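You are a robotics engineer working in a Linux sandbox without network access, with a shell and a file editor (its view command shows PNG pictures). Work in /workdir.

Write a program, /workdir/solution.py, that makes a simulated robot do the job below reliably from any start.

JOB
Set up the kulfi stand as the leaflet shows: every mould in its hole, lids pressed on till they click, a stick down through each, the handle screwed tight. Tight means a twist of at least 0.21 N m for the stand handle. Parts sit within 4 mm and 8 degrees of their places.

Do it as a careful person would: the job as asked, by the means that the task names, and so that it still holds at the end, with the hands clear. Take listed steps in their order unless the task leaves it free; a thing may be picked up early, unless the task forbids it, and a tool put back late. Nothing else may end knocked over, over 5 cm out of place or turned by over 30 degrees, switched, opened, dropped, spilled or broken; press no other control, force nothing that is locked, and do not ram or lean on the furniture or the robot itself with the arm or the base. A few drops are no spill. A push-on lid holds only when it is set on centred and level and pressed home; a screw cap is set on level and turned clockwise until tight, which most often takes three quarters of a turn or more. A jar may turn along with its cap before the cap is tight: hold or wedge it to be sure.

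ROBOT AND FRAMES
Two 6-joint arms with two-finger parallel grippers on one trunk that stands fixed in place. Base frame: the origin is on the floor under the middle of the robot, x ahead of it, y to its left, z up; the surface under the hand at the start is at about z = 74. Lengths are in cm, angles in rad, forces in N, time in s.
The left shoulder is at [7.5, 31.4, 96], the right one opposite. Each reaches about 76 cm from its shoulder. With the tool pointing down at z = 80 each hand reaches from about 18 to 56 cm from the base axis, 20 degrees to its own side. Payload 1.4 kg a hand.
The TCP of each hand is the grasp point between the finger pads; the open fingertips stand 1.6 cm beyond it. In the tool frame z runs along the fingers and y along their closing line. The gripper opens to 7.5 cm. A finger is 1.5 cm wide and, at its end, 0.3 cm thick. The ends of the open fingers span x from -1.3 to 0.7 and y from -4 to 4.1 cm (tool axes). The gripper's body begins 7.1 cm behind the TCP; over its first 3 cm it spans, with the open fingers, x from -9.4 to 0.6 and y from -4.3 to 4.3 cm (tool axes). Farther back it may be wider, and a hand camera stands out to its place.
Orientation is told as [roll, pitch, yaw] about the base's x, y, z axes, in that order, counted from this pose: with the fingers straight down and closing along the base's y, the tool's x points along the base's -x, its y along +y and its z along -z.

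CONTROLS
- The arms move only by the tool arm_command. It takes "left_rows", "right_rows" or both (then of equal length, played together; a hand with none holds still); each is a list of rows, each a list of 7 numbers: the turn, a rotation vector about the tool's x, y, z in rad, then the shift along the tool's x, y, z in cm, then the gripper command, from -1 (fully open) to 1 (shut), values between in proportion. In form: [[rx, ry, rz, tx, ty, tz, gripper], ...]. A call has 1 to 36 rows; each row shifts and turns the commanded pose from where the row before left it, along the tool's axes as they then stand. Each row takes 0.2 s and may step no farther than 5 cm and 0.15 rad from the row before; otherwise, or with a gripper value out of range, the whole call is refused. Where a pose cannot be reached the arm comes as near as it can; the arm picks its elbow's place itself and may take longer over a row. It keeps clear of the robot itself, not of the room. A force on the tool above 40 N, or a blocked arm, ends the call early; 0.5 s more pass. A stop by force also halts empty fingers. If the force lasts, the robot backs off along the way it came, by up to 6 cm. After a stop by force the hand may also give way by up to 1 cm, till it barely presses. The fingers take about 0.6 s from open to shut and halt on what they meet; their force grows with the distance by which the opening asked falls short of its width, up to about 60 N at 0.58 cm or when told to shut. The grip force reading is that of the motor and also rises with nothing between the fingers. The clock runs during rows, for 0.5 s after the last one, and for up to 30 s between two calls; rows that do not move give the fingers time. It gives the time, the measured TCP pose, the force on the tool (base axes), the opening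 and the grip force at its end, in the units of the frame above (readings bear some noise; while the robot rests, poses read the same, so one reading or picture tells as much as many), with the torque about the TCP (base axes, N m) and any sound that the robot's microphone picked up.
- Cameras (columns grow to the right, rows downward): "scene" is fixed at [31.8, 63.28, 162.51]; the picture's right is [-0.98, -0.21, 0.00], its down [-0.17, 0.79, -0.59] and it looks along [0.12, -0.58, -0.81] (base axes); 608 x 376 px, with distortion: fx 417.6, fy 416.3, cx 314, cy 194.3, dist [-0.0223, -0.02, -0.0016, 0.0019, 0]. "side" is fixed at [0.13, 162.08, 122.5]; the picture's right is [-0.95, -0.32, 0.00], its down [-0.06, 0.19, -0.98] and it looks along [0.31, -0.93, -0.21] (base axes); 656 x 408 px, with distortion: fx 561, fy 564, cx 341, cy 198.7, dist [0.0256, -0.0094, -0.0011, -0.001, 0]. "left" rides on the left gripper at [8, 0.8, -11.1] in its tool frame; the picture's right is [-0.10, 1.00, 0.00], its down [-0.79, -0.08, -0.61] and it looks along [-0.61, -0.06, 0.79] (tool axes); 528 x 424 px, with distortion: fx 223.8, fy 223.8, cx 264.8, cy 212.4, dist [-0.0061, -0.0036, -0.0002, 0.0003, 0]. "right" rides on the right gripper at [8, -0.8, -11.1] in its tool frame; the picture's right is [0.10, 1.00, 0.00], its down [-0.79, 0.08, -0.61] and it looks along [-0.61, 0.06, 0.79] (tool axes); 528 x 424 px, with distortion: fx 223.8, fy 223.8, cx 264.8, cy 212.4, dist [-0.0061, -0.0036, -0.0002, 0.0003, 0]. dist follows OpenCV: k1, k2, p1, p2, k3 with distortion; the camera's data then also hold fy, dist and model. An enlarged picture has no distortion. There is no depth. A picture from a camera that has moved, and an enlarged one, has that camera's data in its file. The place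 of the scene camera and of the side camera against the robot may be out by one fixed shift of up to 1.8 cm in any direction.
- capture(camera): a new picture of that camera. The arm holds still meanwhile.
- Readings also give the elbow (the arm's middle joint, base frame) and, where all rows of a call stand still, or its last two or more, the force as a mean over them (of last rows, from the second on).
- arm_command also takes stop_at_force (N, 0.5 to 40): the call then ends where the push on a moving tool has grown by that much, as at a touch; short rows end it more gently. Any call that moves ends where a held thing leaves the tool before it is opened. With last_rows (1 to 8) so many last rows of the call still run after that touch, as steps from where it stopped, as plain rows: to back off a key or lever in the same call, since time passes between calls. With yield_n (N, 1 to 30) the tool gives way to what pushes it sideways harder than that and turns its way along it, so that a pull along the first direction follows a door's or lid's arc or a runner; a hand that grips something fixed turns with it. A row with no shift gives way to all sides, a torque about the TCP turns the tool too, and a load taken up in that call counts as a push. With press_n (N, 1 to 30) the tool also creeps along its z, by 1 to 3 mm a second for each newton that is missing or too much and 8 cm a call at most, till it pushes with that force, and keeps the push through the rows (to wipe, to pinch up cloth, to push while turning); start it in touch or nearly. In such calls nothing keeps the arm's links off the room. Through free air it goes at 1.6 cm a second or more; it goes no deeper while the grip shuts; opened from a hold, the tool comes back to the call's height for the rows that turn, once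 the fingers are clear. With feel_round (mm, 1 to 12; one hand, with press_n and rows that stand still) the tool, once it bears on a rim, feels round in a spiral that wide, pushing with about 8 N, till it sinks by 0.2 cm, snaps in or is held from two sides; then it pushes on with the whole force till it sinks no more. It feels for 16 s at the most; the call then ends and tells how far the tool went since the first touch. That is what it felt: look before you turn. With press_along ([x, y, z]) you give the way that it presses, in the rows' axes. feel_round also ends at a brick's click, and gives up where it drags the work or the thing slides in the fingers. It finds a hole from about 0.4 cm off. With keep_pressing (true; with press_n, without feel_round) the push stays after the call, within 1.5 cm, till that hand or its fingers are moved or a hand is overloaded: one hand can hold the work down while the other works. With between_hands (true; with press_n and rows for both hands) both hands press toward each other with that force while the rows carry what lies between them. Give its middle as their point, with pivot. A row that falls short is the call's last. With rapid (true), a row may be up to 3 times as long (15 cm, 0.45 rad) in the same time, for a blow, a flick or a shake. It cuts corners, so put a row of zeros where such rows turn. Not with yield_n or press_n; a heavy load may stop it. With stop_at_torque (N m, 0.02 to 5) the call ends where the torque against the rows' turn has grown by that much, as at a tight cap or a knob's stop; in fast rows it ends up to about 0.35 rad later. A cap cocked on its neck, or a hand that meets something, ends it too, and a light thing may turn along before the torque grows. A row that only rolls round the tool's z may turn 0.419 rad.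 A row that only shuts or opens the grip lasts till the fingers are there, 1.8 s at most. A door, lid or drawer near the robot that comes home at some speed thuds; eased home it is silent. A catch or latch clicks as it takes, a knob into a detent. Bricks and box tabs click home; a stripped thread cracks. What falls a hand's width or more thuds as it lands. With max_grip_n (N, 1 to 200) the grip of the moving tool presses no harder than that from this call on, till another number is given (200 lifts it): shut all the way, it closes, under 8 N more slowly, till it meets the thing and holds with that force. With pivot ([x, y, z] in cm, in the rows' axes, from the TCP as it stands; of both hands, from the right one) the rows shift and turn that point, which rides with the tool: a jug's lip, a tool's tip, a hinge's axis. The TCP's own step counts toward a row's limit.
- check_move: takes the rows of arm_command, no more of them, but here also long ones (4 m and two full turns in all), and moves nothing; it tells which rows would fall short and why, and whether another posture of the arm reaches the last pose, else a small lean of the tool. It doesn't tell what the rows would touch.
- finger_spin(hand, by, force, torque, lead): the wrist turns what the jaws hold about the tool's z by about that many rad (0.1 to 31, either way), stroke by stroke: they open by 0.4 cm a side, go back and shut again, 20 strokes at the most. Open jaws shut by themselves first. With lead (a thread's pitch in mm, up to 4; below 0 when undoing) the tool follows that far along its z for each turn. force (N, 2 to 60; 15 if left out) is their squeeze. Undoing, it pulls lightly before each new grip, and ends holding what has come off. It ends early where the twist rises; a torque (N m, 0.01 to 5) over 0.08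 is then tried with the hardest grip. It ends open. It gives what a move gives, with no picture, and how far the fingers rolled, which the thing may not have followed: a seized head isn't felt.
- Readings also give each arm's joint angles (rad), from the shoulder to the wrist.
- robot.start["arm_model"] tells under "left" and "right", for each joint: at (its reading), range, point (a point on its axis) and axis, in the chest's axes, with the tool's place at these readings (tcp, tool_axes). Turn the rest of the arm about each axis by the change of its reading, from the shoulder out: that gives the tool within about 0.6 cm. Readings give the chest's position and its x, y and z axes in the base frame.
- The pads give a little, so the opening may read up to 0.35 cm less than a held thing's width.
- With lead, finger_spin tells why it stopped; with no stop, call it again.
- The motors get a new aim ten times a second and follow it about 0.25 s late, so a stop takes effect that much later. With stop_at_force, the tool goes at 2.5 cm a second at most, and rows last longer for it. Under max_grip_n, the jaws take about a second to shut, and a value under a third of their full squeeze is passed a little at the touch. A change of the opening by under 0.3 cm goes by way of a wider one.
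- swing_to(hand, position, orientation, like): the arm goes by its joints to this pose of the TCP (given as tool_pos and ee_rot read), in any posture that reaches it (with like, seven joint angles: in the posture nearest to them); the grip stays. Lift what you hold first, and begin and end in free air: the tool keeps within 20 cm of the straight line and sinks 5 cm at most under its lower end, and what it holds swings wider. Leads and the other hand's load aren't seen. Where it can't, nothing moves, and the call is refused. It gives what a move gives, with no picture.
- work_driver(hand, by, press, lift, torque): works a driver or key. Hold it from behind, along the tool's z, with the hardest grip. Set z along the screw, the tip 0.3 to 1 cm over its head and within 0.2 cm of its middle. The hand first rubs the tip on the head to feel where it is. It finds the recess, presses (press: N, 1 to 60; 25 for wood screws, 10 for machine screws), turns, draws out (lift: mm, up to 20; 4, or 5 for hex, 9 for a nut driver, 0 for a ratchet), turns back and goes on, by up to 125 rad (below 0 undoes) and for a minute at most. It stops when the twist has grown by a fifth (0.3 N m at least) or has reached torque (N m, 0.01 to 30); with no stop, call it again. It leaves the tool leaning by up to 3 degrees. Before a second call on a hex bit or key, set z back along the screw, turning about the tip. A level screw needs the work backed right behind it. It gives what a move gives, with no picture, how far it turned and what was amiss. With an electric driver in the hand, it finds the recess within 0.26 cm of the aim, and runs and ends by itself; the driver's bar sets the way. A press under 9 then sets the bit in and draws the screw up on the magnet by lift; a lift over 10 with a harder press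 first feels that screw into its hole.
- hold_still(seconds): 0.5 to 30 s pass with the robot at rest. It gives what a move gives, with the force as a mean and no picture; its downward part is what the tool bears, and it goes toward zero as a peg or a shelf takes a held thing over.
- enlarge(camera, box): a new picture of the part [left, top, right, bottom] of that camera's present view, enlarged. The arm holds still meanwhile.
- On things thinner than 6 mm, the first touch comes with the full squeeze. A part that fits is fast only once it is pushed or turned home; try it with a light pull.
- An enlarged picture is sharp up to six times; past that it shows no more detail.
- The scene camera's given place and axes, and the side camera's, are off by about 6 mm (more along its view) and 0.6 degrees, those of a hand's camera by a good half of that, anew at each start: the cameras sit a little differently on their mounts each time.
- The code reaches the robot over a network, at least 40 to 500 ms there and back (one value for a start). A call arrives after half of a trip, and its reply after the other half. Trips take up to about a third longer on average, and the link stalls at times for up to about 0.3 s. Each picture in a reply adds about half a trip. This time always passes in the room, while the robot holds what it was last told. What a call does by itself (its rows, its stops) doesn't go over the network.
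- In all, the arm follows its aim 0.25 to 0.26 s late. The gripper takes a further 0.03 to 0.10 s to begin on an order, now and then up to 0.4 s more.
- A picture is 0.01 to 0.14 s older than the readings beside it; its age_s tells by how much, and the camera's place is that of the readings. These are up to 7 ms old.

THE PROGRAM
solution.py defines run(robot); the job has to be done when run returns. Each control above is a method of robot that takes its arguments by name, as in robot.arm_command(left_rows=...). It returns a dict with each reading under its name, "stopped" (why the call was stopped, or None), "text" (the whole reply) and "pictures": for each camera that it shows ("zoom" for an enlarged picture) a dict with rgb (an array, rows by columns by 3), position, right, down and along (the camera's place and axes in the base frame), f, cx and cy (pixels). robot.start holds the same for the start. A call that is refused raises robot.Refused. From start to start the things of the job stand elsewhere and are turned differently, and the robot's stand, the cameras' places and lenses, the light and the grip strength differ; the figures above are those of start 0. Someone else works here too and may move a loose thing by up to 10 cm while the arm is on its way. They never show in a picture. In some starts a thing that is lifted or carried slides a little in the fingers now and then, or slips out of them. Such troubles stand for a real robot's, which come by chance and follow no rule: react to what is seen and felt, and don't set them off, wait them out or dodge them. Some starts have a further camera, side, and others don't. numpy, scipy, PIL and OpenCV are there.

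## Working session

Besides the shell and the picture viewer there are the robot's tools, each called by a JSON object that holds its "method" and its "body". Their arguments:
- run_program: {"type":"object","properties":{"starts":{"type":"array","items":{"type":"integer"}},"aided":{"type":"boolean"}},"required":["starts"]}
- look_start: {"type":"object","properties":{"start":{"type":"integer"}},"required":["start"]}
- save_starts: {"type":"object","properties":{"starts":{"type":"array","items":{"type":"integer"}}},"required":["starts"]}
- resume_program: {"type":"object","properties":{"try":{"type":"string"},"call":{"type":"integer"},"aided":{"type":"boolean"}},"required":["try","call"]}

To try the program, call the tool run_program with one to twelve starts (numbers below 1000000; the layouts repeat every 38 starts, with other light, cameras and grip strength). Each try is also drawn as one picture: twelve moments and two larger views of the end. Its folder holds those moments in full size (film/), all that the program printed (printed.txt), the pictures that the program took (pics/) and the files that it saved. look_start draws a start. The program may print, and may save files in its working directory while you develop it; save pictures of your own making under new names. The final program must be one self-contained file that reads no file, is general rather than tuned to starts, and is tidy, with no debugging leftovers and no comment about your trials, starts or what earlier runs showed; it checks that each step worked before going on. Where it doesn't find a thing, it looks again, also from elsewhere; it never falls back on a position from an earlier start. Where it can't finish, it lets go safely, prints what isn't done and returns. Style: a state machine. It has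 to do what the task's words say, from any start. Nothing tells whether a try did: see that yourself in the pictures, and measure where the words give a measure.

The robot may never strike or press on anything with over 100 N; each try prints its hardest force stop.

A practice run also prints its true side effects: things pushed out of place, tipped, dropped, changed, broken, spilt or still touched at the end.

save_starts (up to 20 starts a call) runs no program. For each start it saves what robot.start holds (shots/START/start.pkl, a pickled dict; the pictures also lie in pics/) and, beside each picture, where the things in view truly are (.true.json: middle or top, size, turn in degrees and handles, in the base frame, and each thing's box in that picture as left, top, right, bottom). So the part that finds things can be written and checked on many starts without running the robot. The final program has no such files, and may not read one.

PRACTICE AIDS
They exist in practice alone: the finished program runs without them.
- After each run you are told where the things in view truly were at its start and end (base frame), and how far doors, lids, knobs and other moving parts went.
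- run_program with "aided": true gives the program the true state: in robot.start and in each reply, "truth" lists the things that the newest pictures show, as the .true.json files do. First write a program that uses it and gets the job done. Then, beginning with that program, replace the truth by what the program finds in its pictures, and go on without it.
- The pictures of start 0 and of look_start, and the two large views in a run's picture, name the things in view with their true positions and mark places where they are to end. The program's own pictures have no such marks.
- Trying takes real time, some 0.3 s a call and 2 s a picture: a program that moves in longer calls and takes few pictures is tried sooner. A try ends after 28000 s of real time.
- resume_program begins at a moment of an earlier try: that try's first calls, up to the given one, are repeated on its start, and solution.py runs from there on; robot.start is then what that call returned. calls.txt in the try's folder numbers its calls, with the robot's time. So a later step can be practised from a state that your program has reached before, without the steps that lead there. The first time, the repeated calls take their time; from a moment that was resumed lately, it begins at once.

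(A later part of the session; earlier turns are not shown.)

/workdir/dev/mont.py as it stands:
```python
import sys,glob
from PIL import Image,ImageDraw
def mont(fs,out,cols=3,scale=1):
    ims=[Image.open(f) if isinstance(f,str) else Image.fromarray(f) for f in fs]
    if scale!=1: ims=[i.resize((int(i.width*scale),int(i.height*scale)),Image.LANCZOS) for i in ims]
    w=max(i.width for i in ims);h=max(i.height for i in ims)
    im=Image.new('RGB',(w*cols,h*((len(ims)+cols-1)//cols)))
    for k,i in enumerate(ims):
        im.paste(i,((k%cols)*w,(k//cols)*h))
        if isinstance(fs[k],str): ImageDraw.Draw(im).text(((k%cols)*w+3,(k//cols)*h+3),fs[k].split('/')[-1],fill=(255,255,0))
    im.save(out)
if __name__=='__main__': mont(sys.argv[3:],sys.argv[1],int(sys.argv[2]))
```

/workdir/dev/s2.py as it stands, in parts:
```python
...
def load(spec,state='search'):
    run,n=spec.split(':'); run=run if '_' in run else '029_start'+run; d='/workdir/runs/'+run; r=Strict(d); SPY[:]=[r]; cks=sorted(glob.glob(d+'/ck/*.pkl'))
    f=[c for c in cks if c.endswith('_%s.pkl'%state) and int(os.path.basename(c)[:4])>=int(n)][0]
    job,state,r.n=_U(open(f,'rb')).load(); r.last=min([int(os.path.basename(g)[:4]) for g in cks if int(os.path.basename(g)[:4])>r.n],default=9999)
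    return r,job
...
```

View /tmp/f81.png

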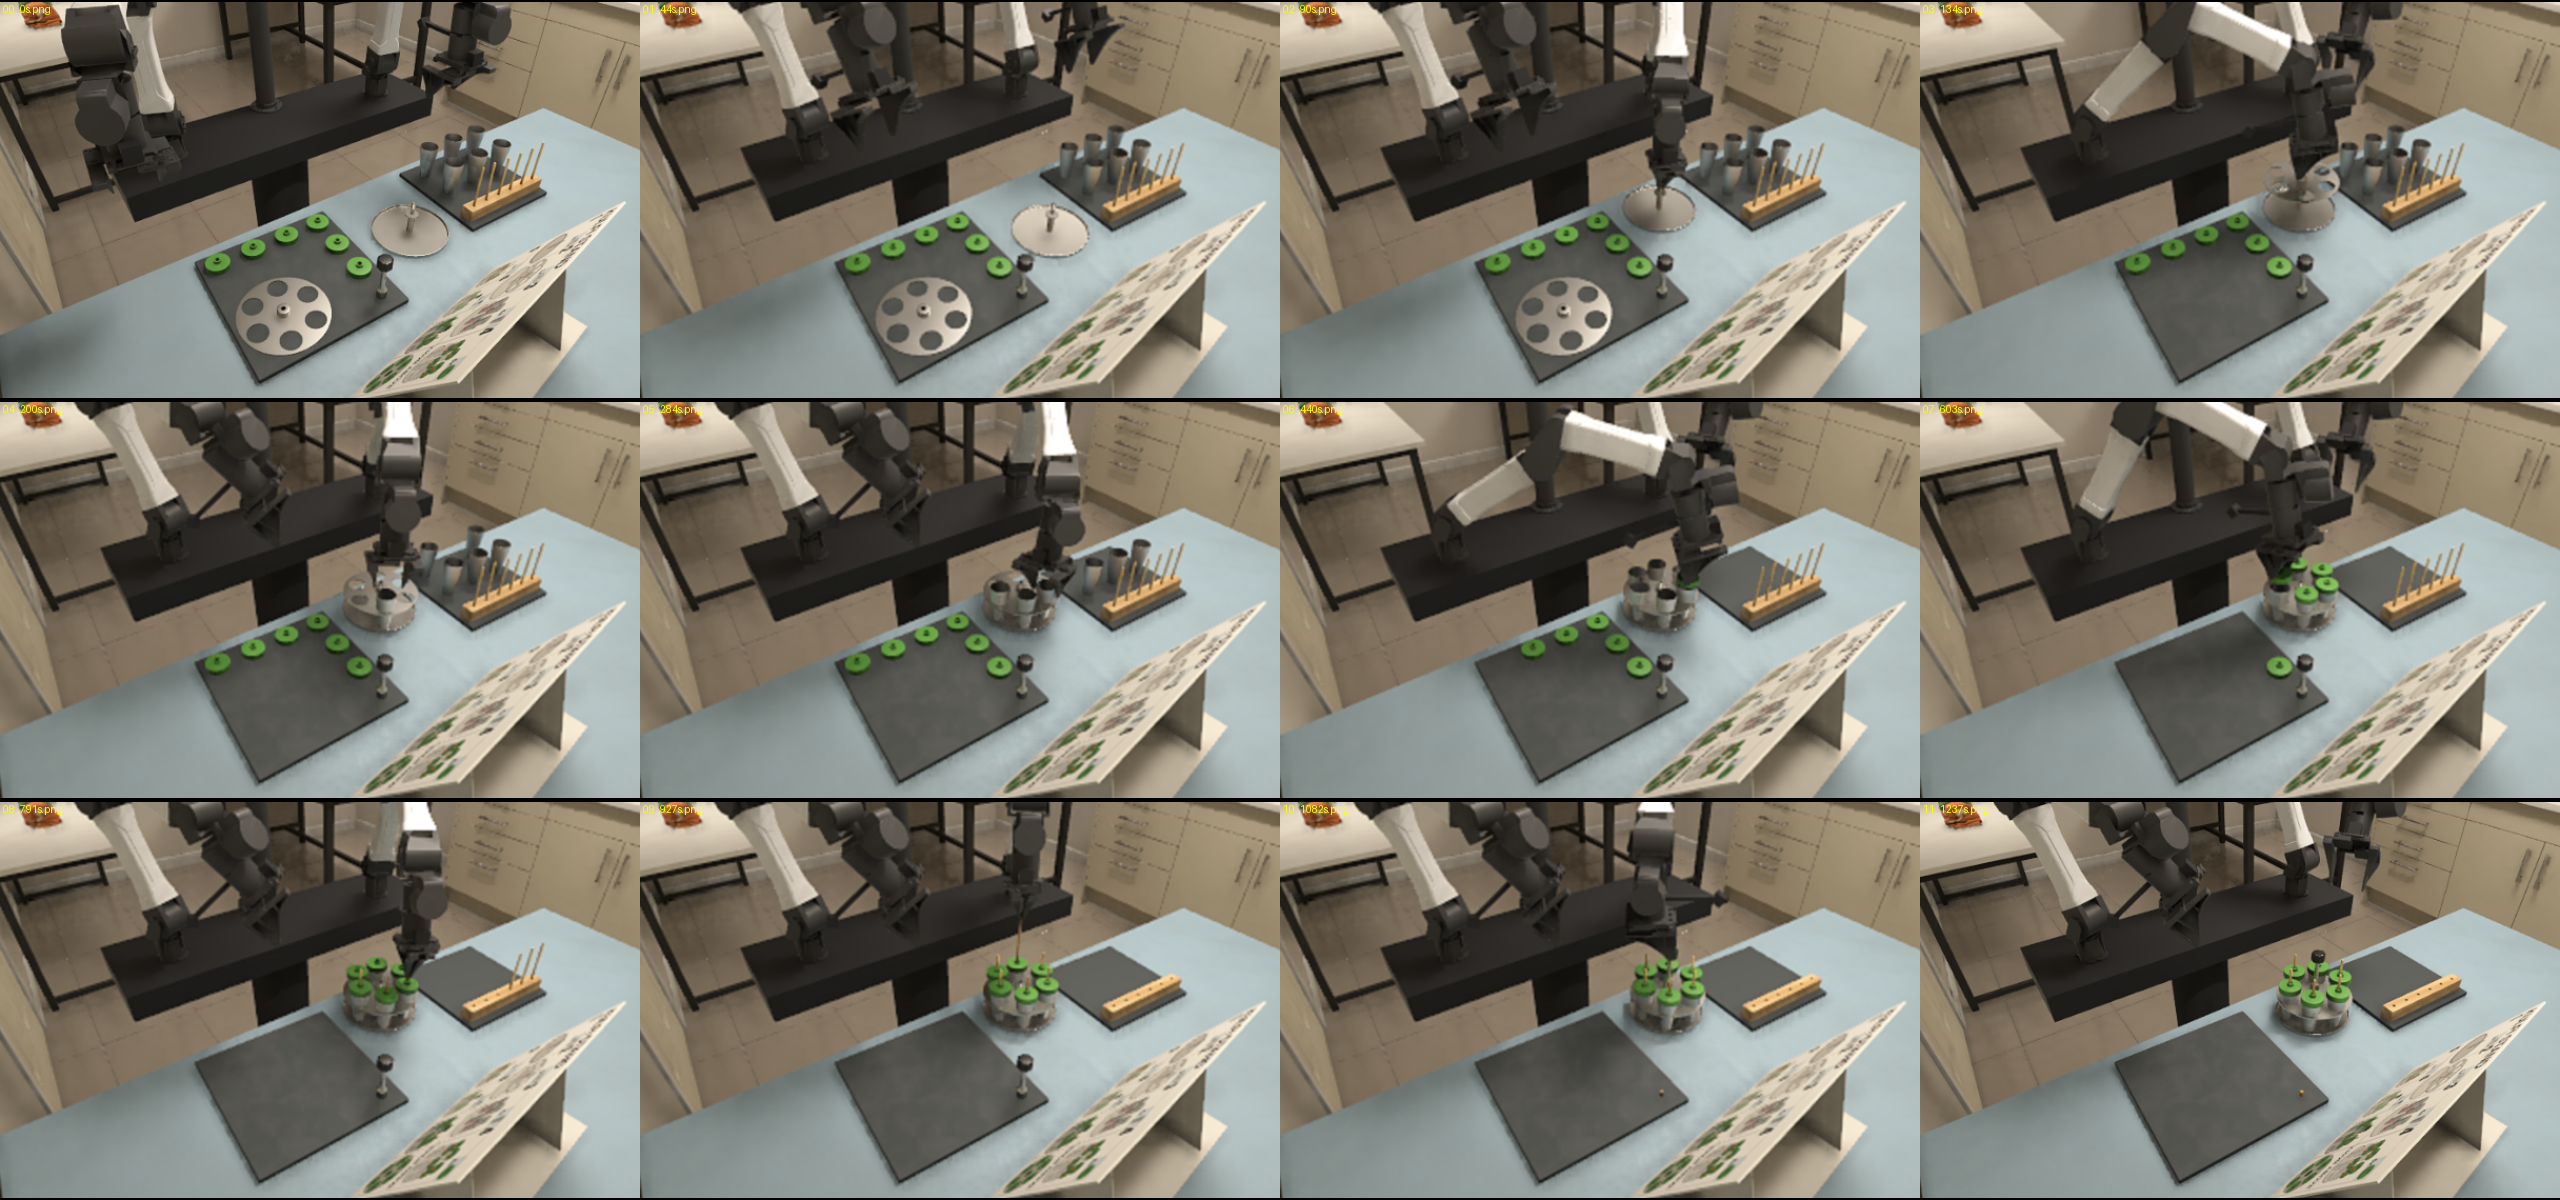

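```bash
cd /workdir; P=runs/031_start81/pics; python dev/mont.py /tmp/a.png 4 $P/{576,581,590,595,607,617,627,636,646,656,666,703}_zoom.png; P=runs/031_start88/pics; python dev/mont.py /tmp/b.png 4 $P/{632,633,637,638,653,654,657,658,668,669,681,682}_zoom.png; for n in 576 577 581 582 590 591 594 595 606 607; do python -c "
import json;d=json.load(open('runs/031_start81/pics/${n}_zoom.json'));print($n,[round(x,1) for x in d['position']])"; done
```

```text
576 [30.0, -5.3, 99.9]
577 [20.9, 38.6, 100.5]
581 [29.8, -4.9, 97.8]
582 [20.9, 38.6, 100.5]
590 [30.0, -4.6, 100.8]
591 [20.9, 38.6, 100.5]
594 [34.4, -0.5, 106.5]
595 [23.6, -27.2, 100.5]
606 [33.3, 0.4, 102.0]
607 [23.5, -27.2, 100.5]
```

View /tmp/a.png

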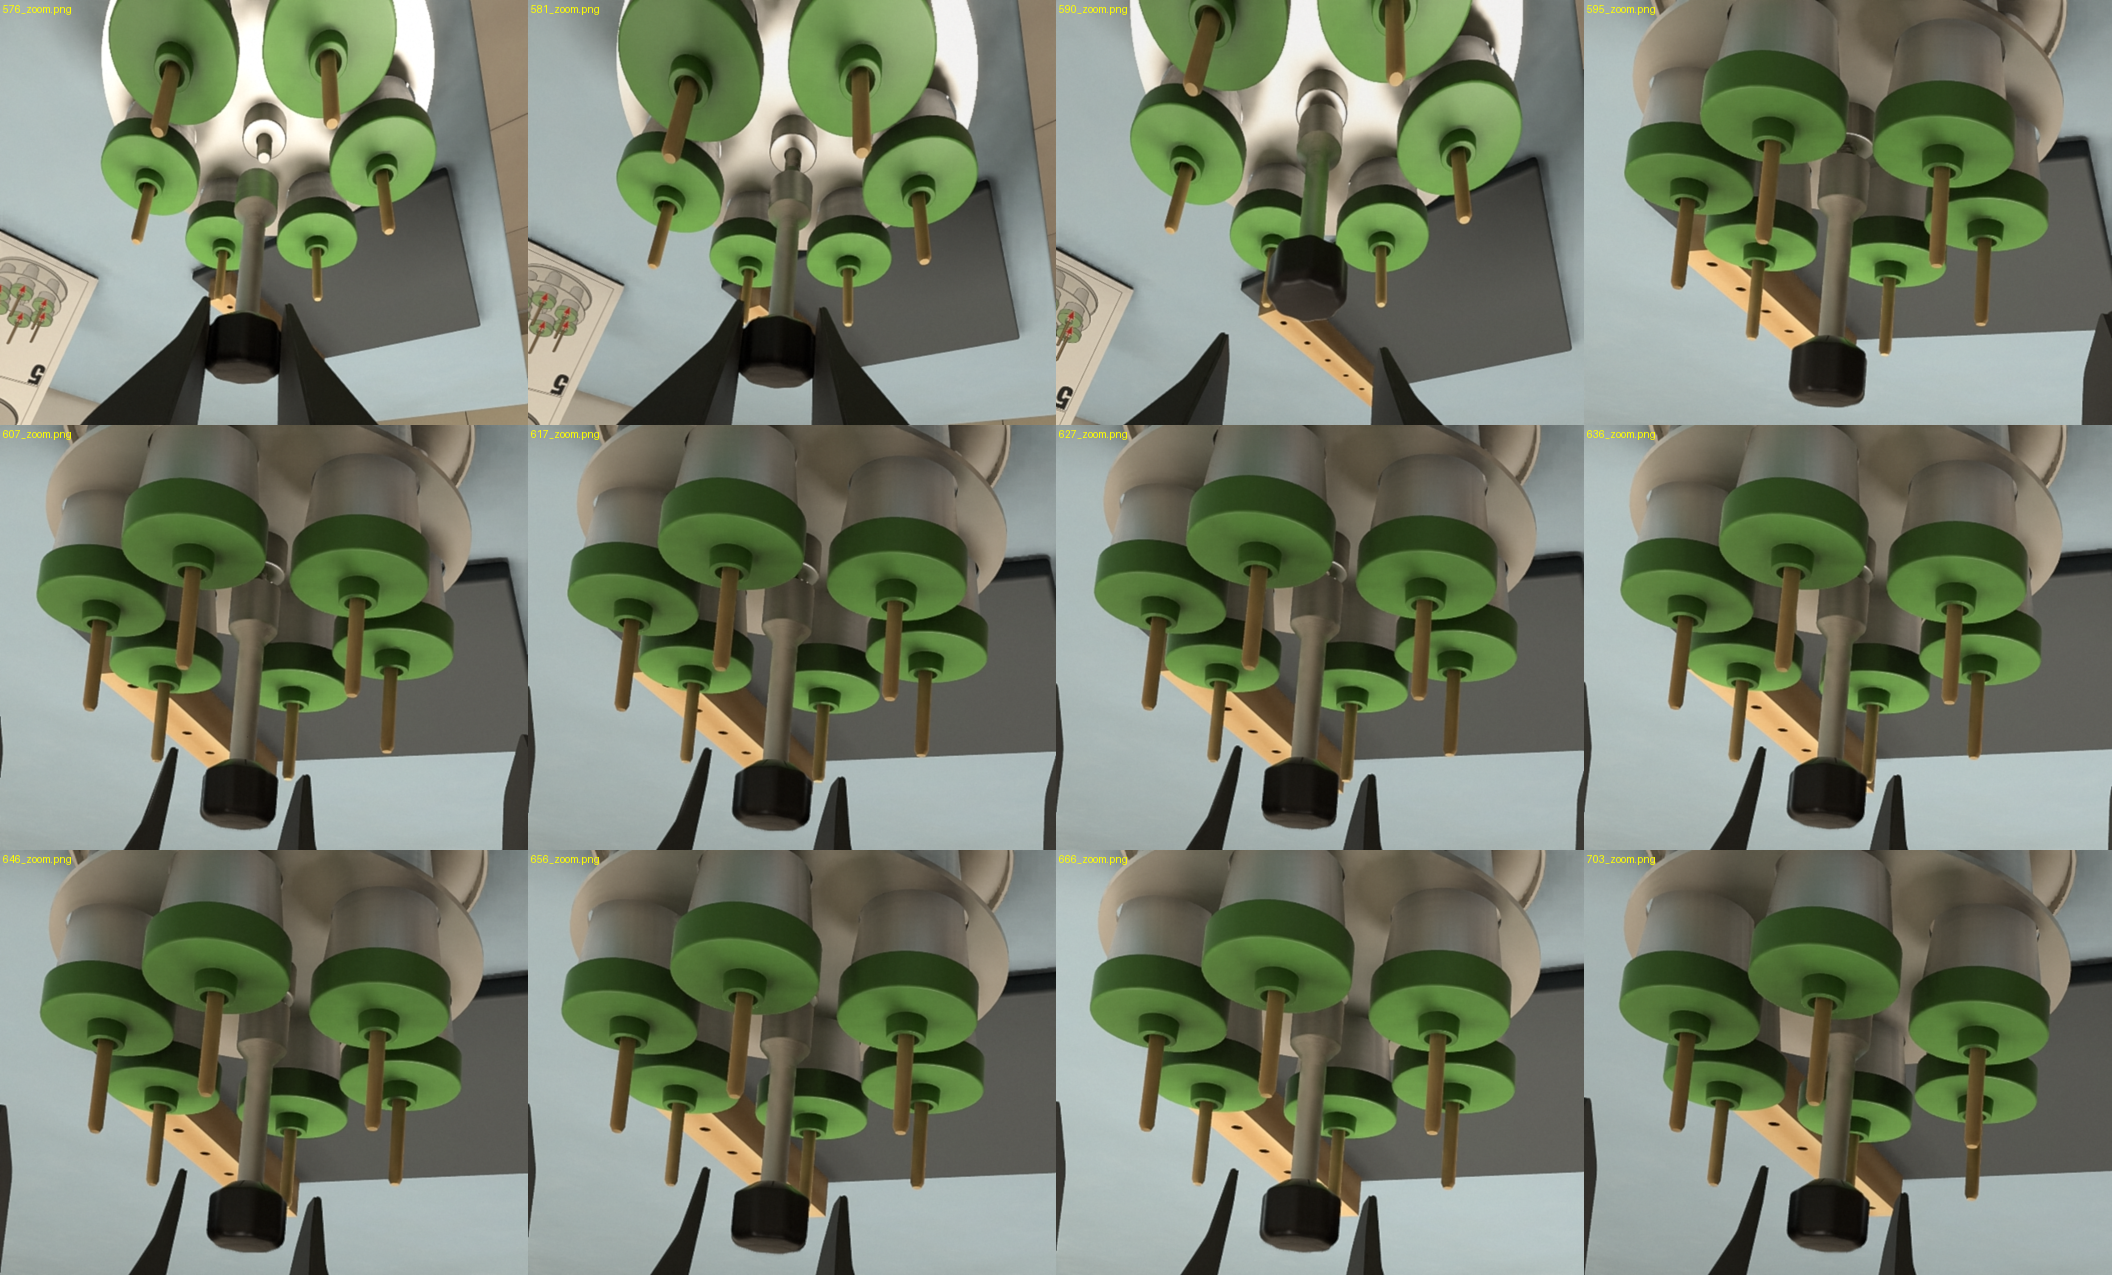

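View /tmp/b.png

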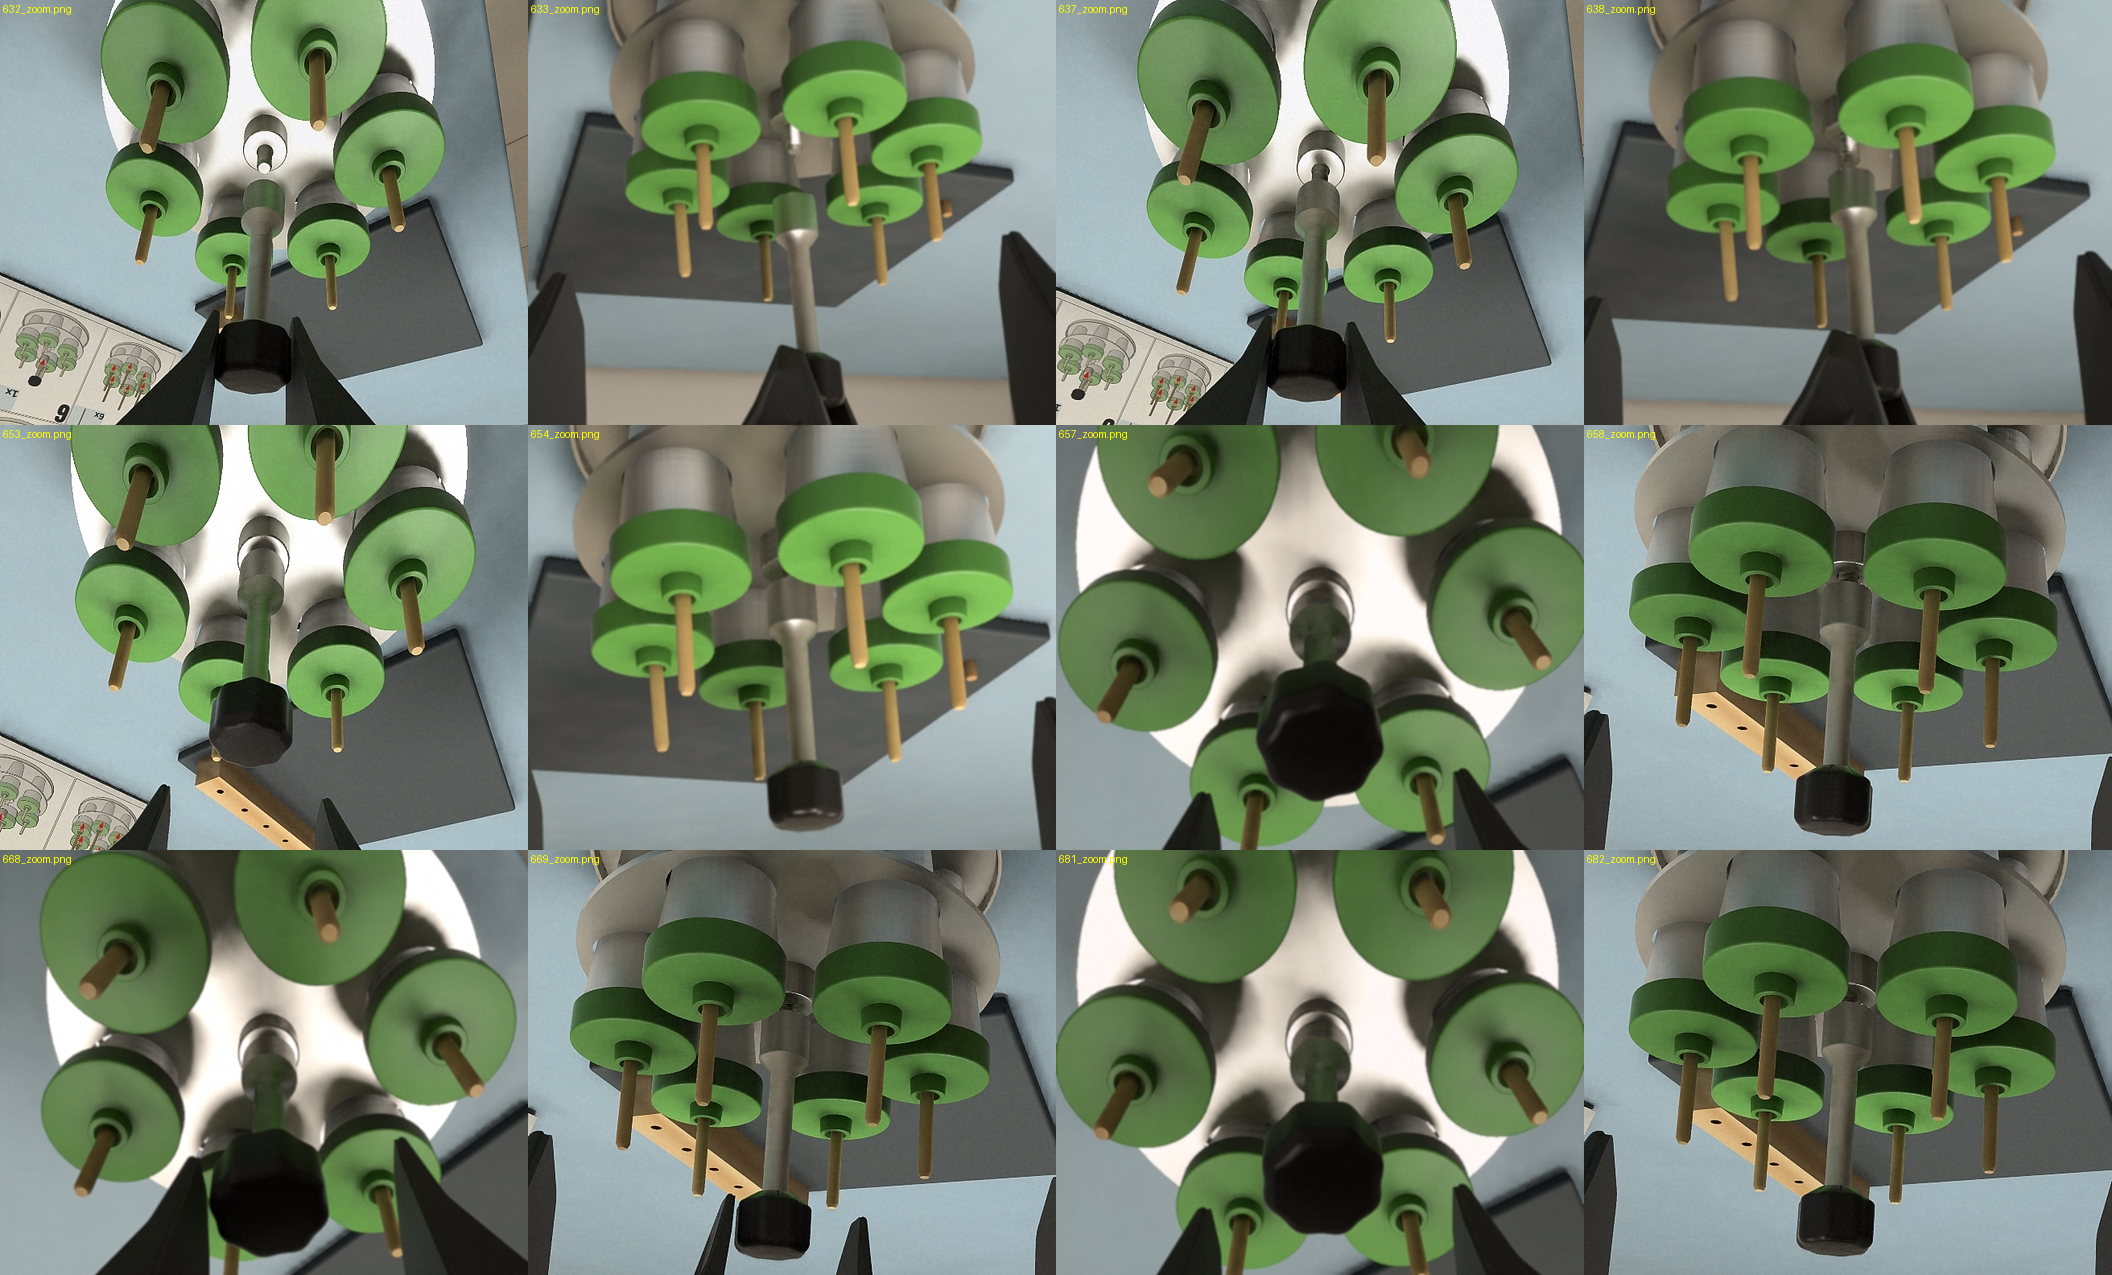

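```bash
cd /workdir; ls runs/031_start{83,88,92}/film | tr '\n' ' '; python dev/mont.py /tmp/a.png 4 runs/031_start83/film/0{0,5,6,7}_* runs/031_start88/film/0{0,5,6,7}_* runs/031_start92/film/0{0,5,6,7}_*; for s in 83 88 92; do ls runs/031_start$s/pics | grep -E "_(right|left).png" | tr '\n' ' '; echo; done
```

```text
runs/031_start83/film: 00_0s.png 01_44s.png 02_85s.png 03_128s.png 04_194s.png 05_273s.png 06_437s.png 07_606s.png 08_794s.png 09_931s.png 10_1090s.png 11_1276s.png  runs/031_start88/film: 00_0s.png 01_46s.png 02_106s.png 03_150s.png 04_210s.png 05_335s.png 06_471s.png 07_725s.png 08_853s.png 09_997s.png 10_1236s.png 11_1409s.png  runs/031_start92/film: 00_0s.png 01_48s.png 02_76s.png 03_114s.png 04_169s.png 05_245s.png 06_308s.png 07_432s.png 08_597s.png 09_778s.png 10_864s.png 11_994s.png 000_left.png 000_right.png 003_right.png 006_right.png 009_right.png 012_right.png 017_left.png 020_left.png 022_left.png 025_left.png 041_right.png 044_right.png 047_right.png 050_right.png 055_left.png 058_left.png 060_left.png 063_left.png 314_right.png 315_left.png 320_right.png 
000_left.png 000_right.png 003_right.png 006_right.png 009_right.png 012_right.png 017_left.png 020_left.png 022_left.png 025_left.png 364_right.png 365_left.png 369_right.png 372_right.png 674_right.png 
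000_left.png 000_right.png 003_right.png 006_right.png 008_right.png 011_right.png 016_left.png 019_left.png 021_left.png 024_left.png 372_right.png 373_left.png 378_right.png 381_right.png 
```

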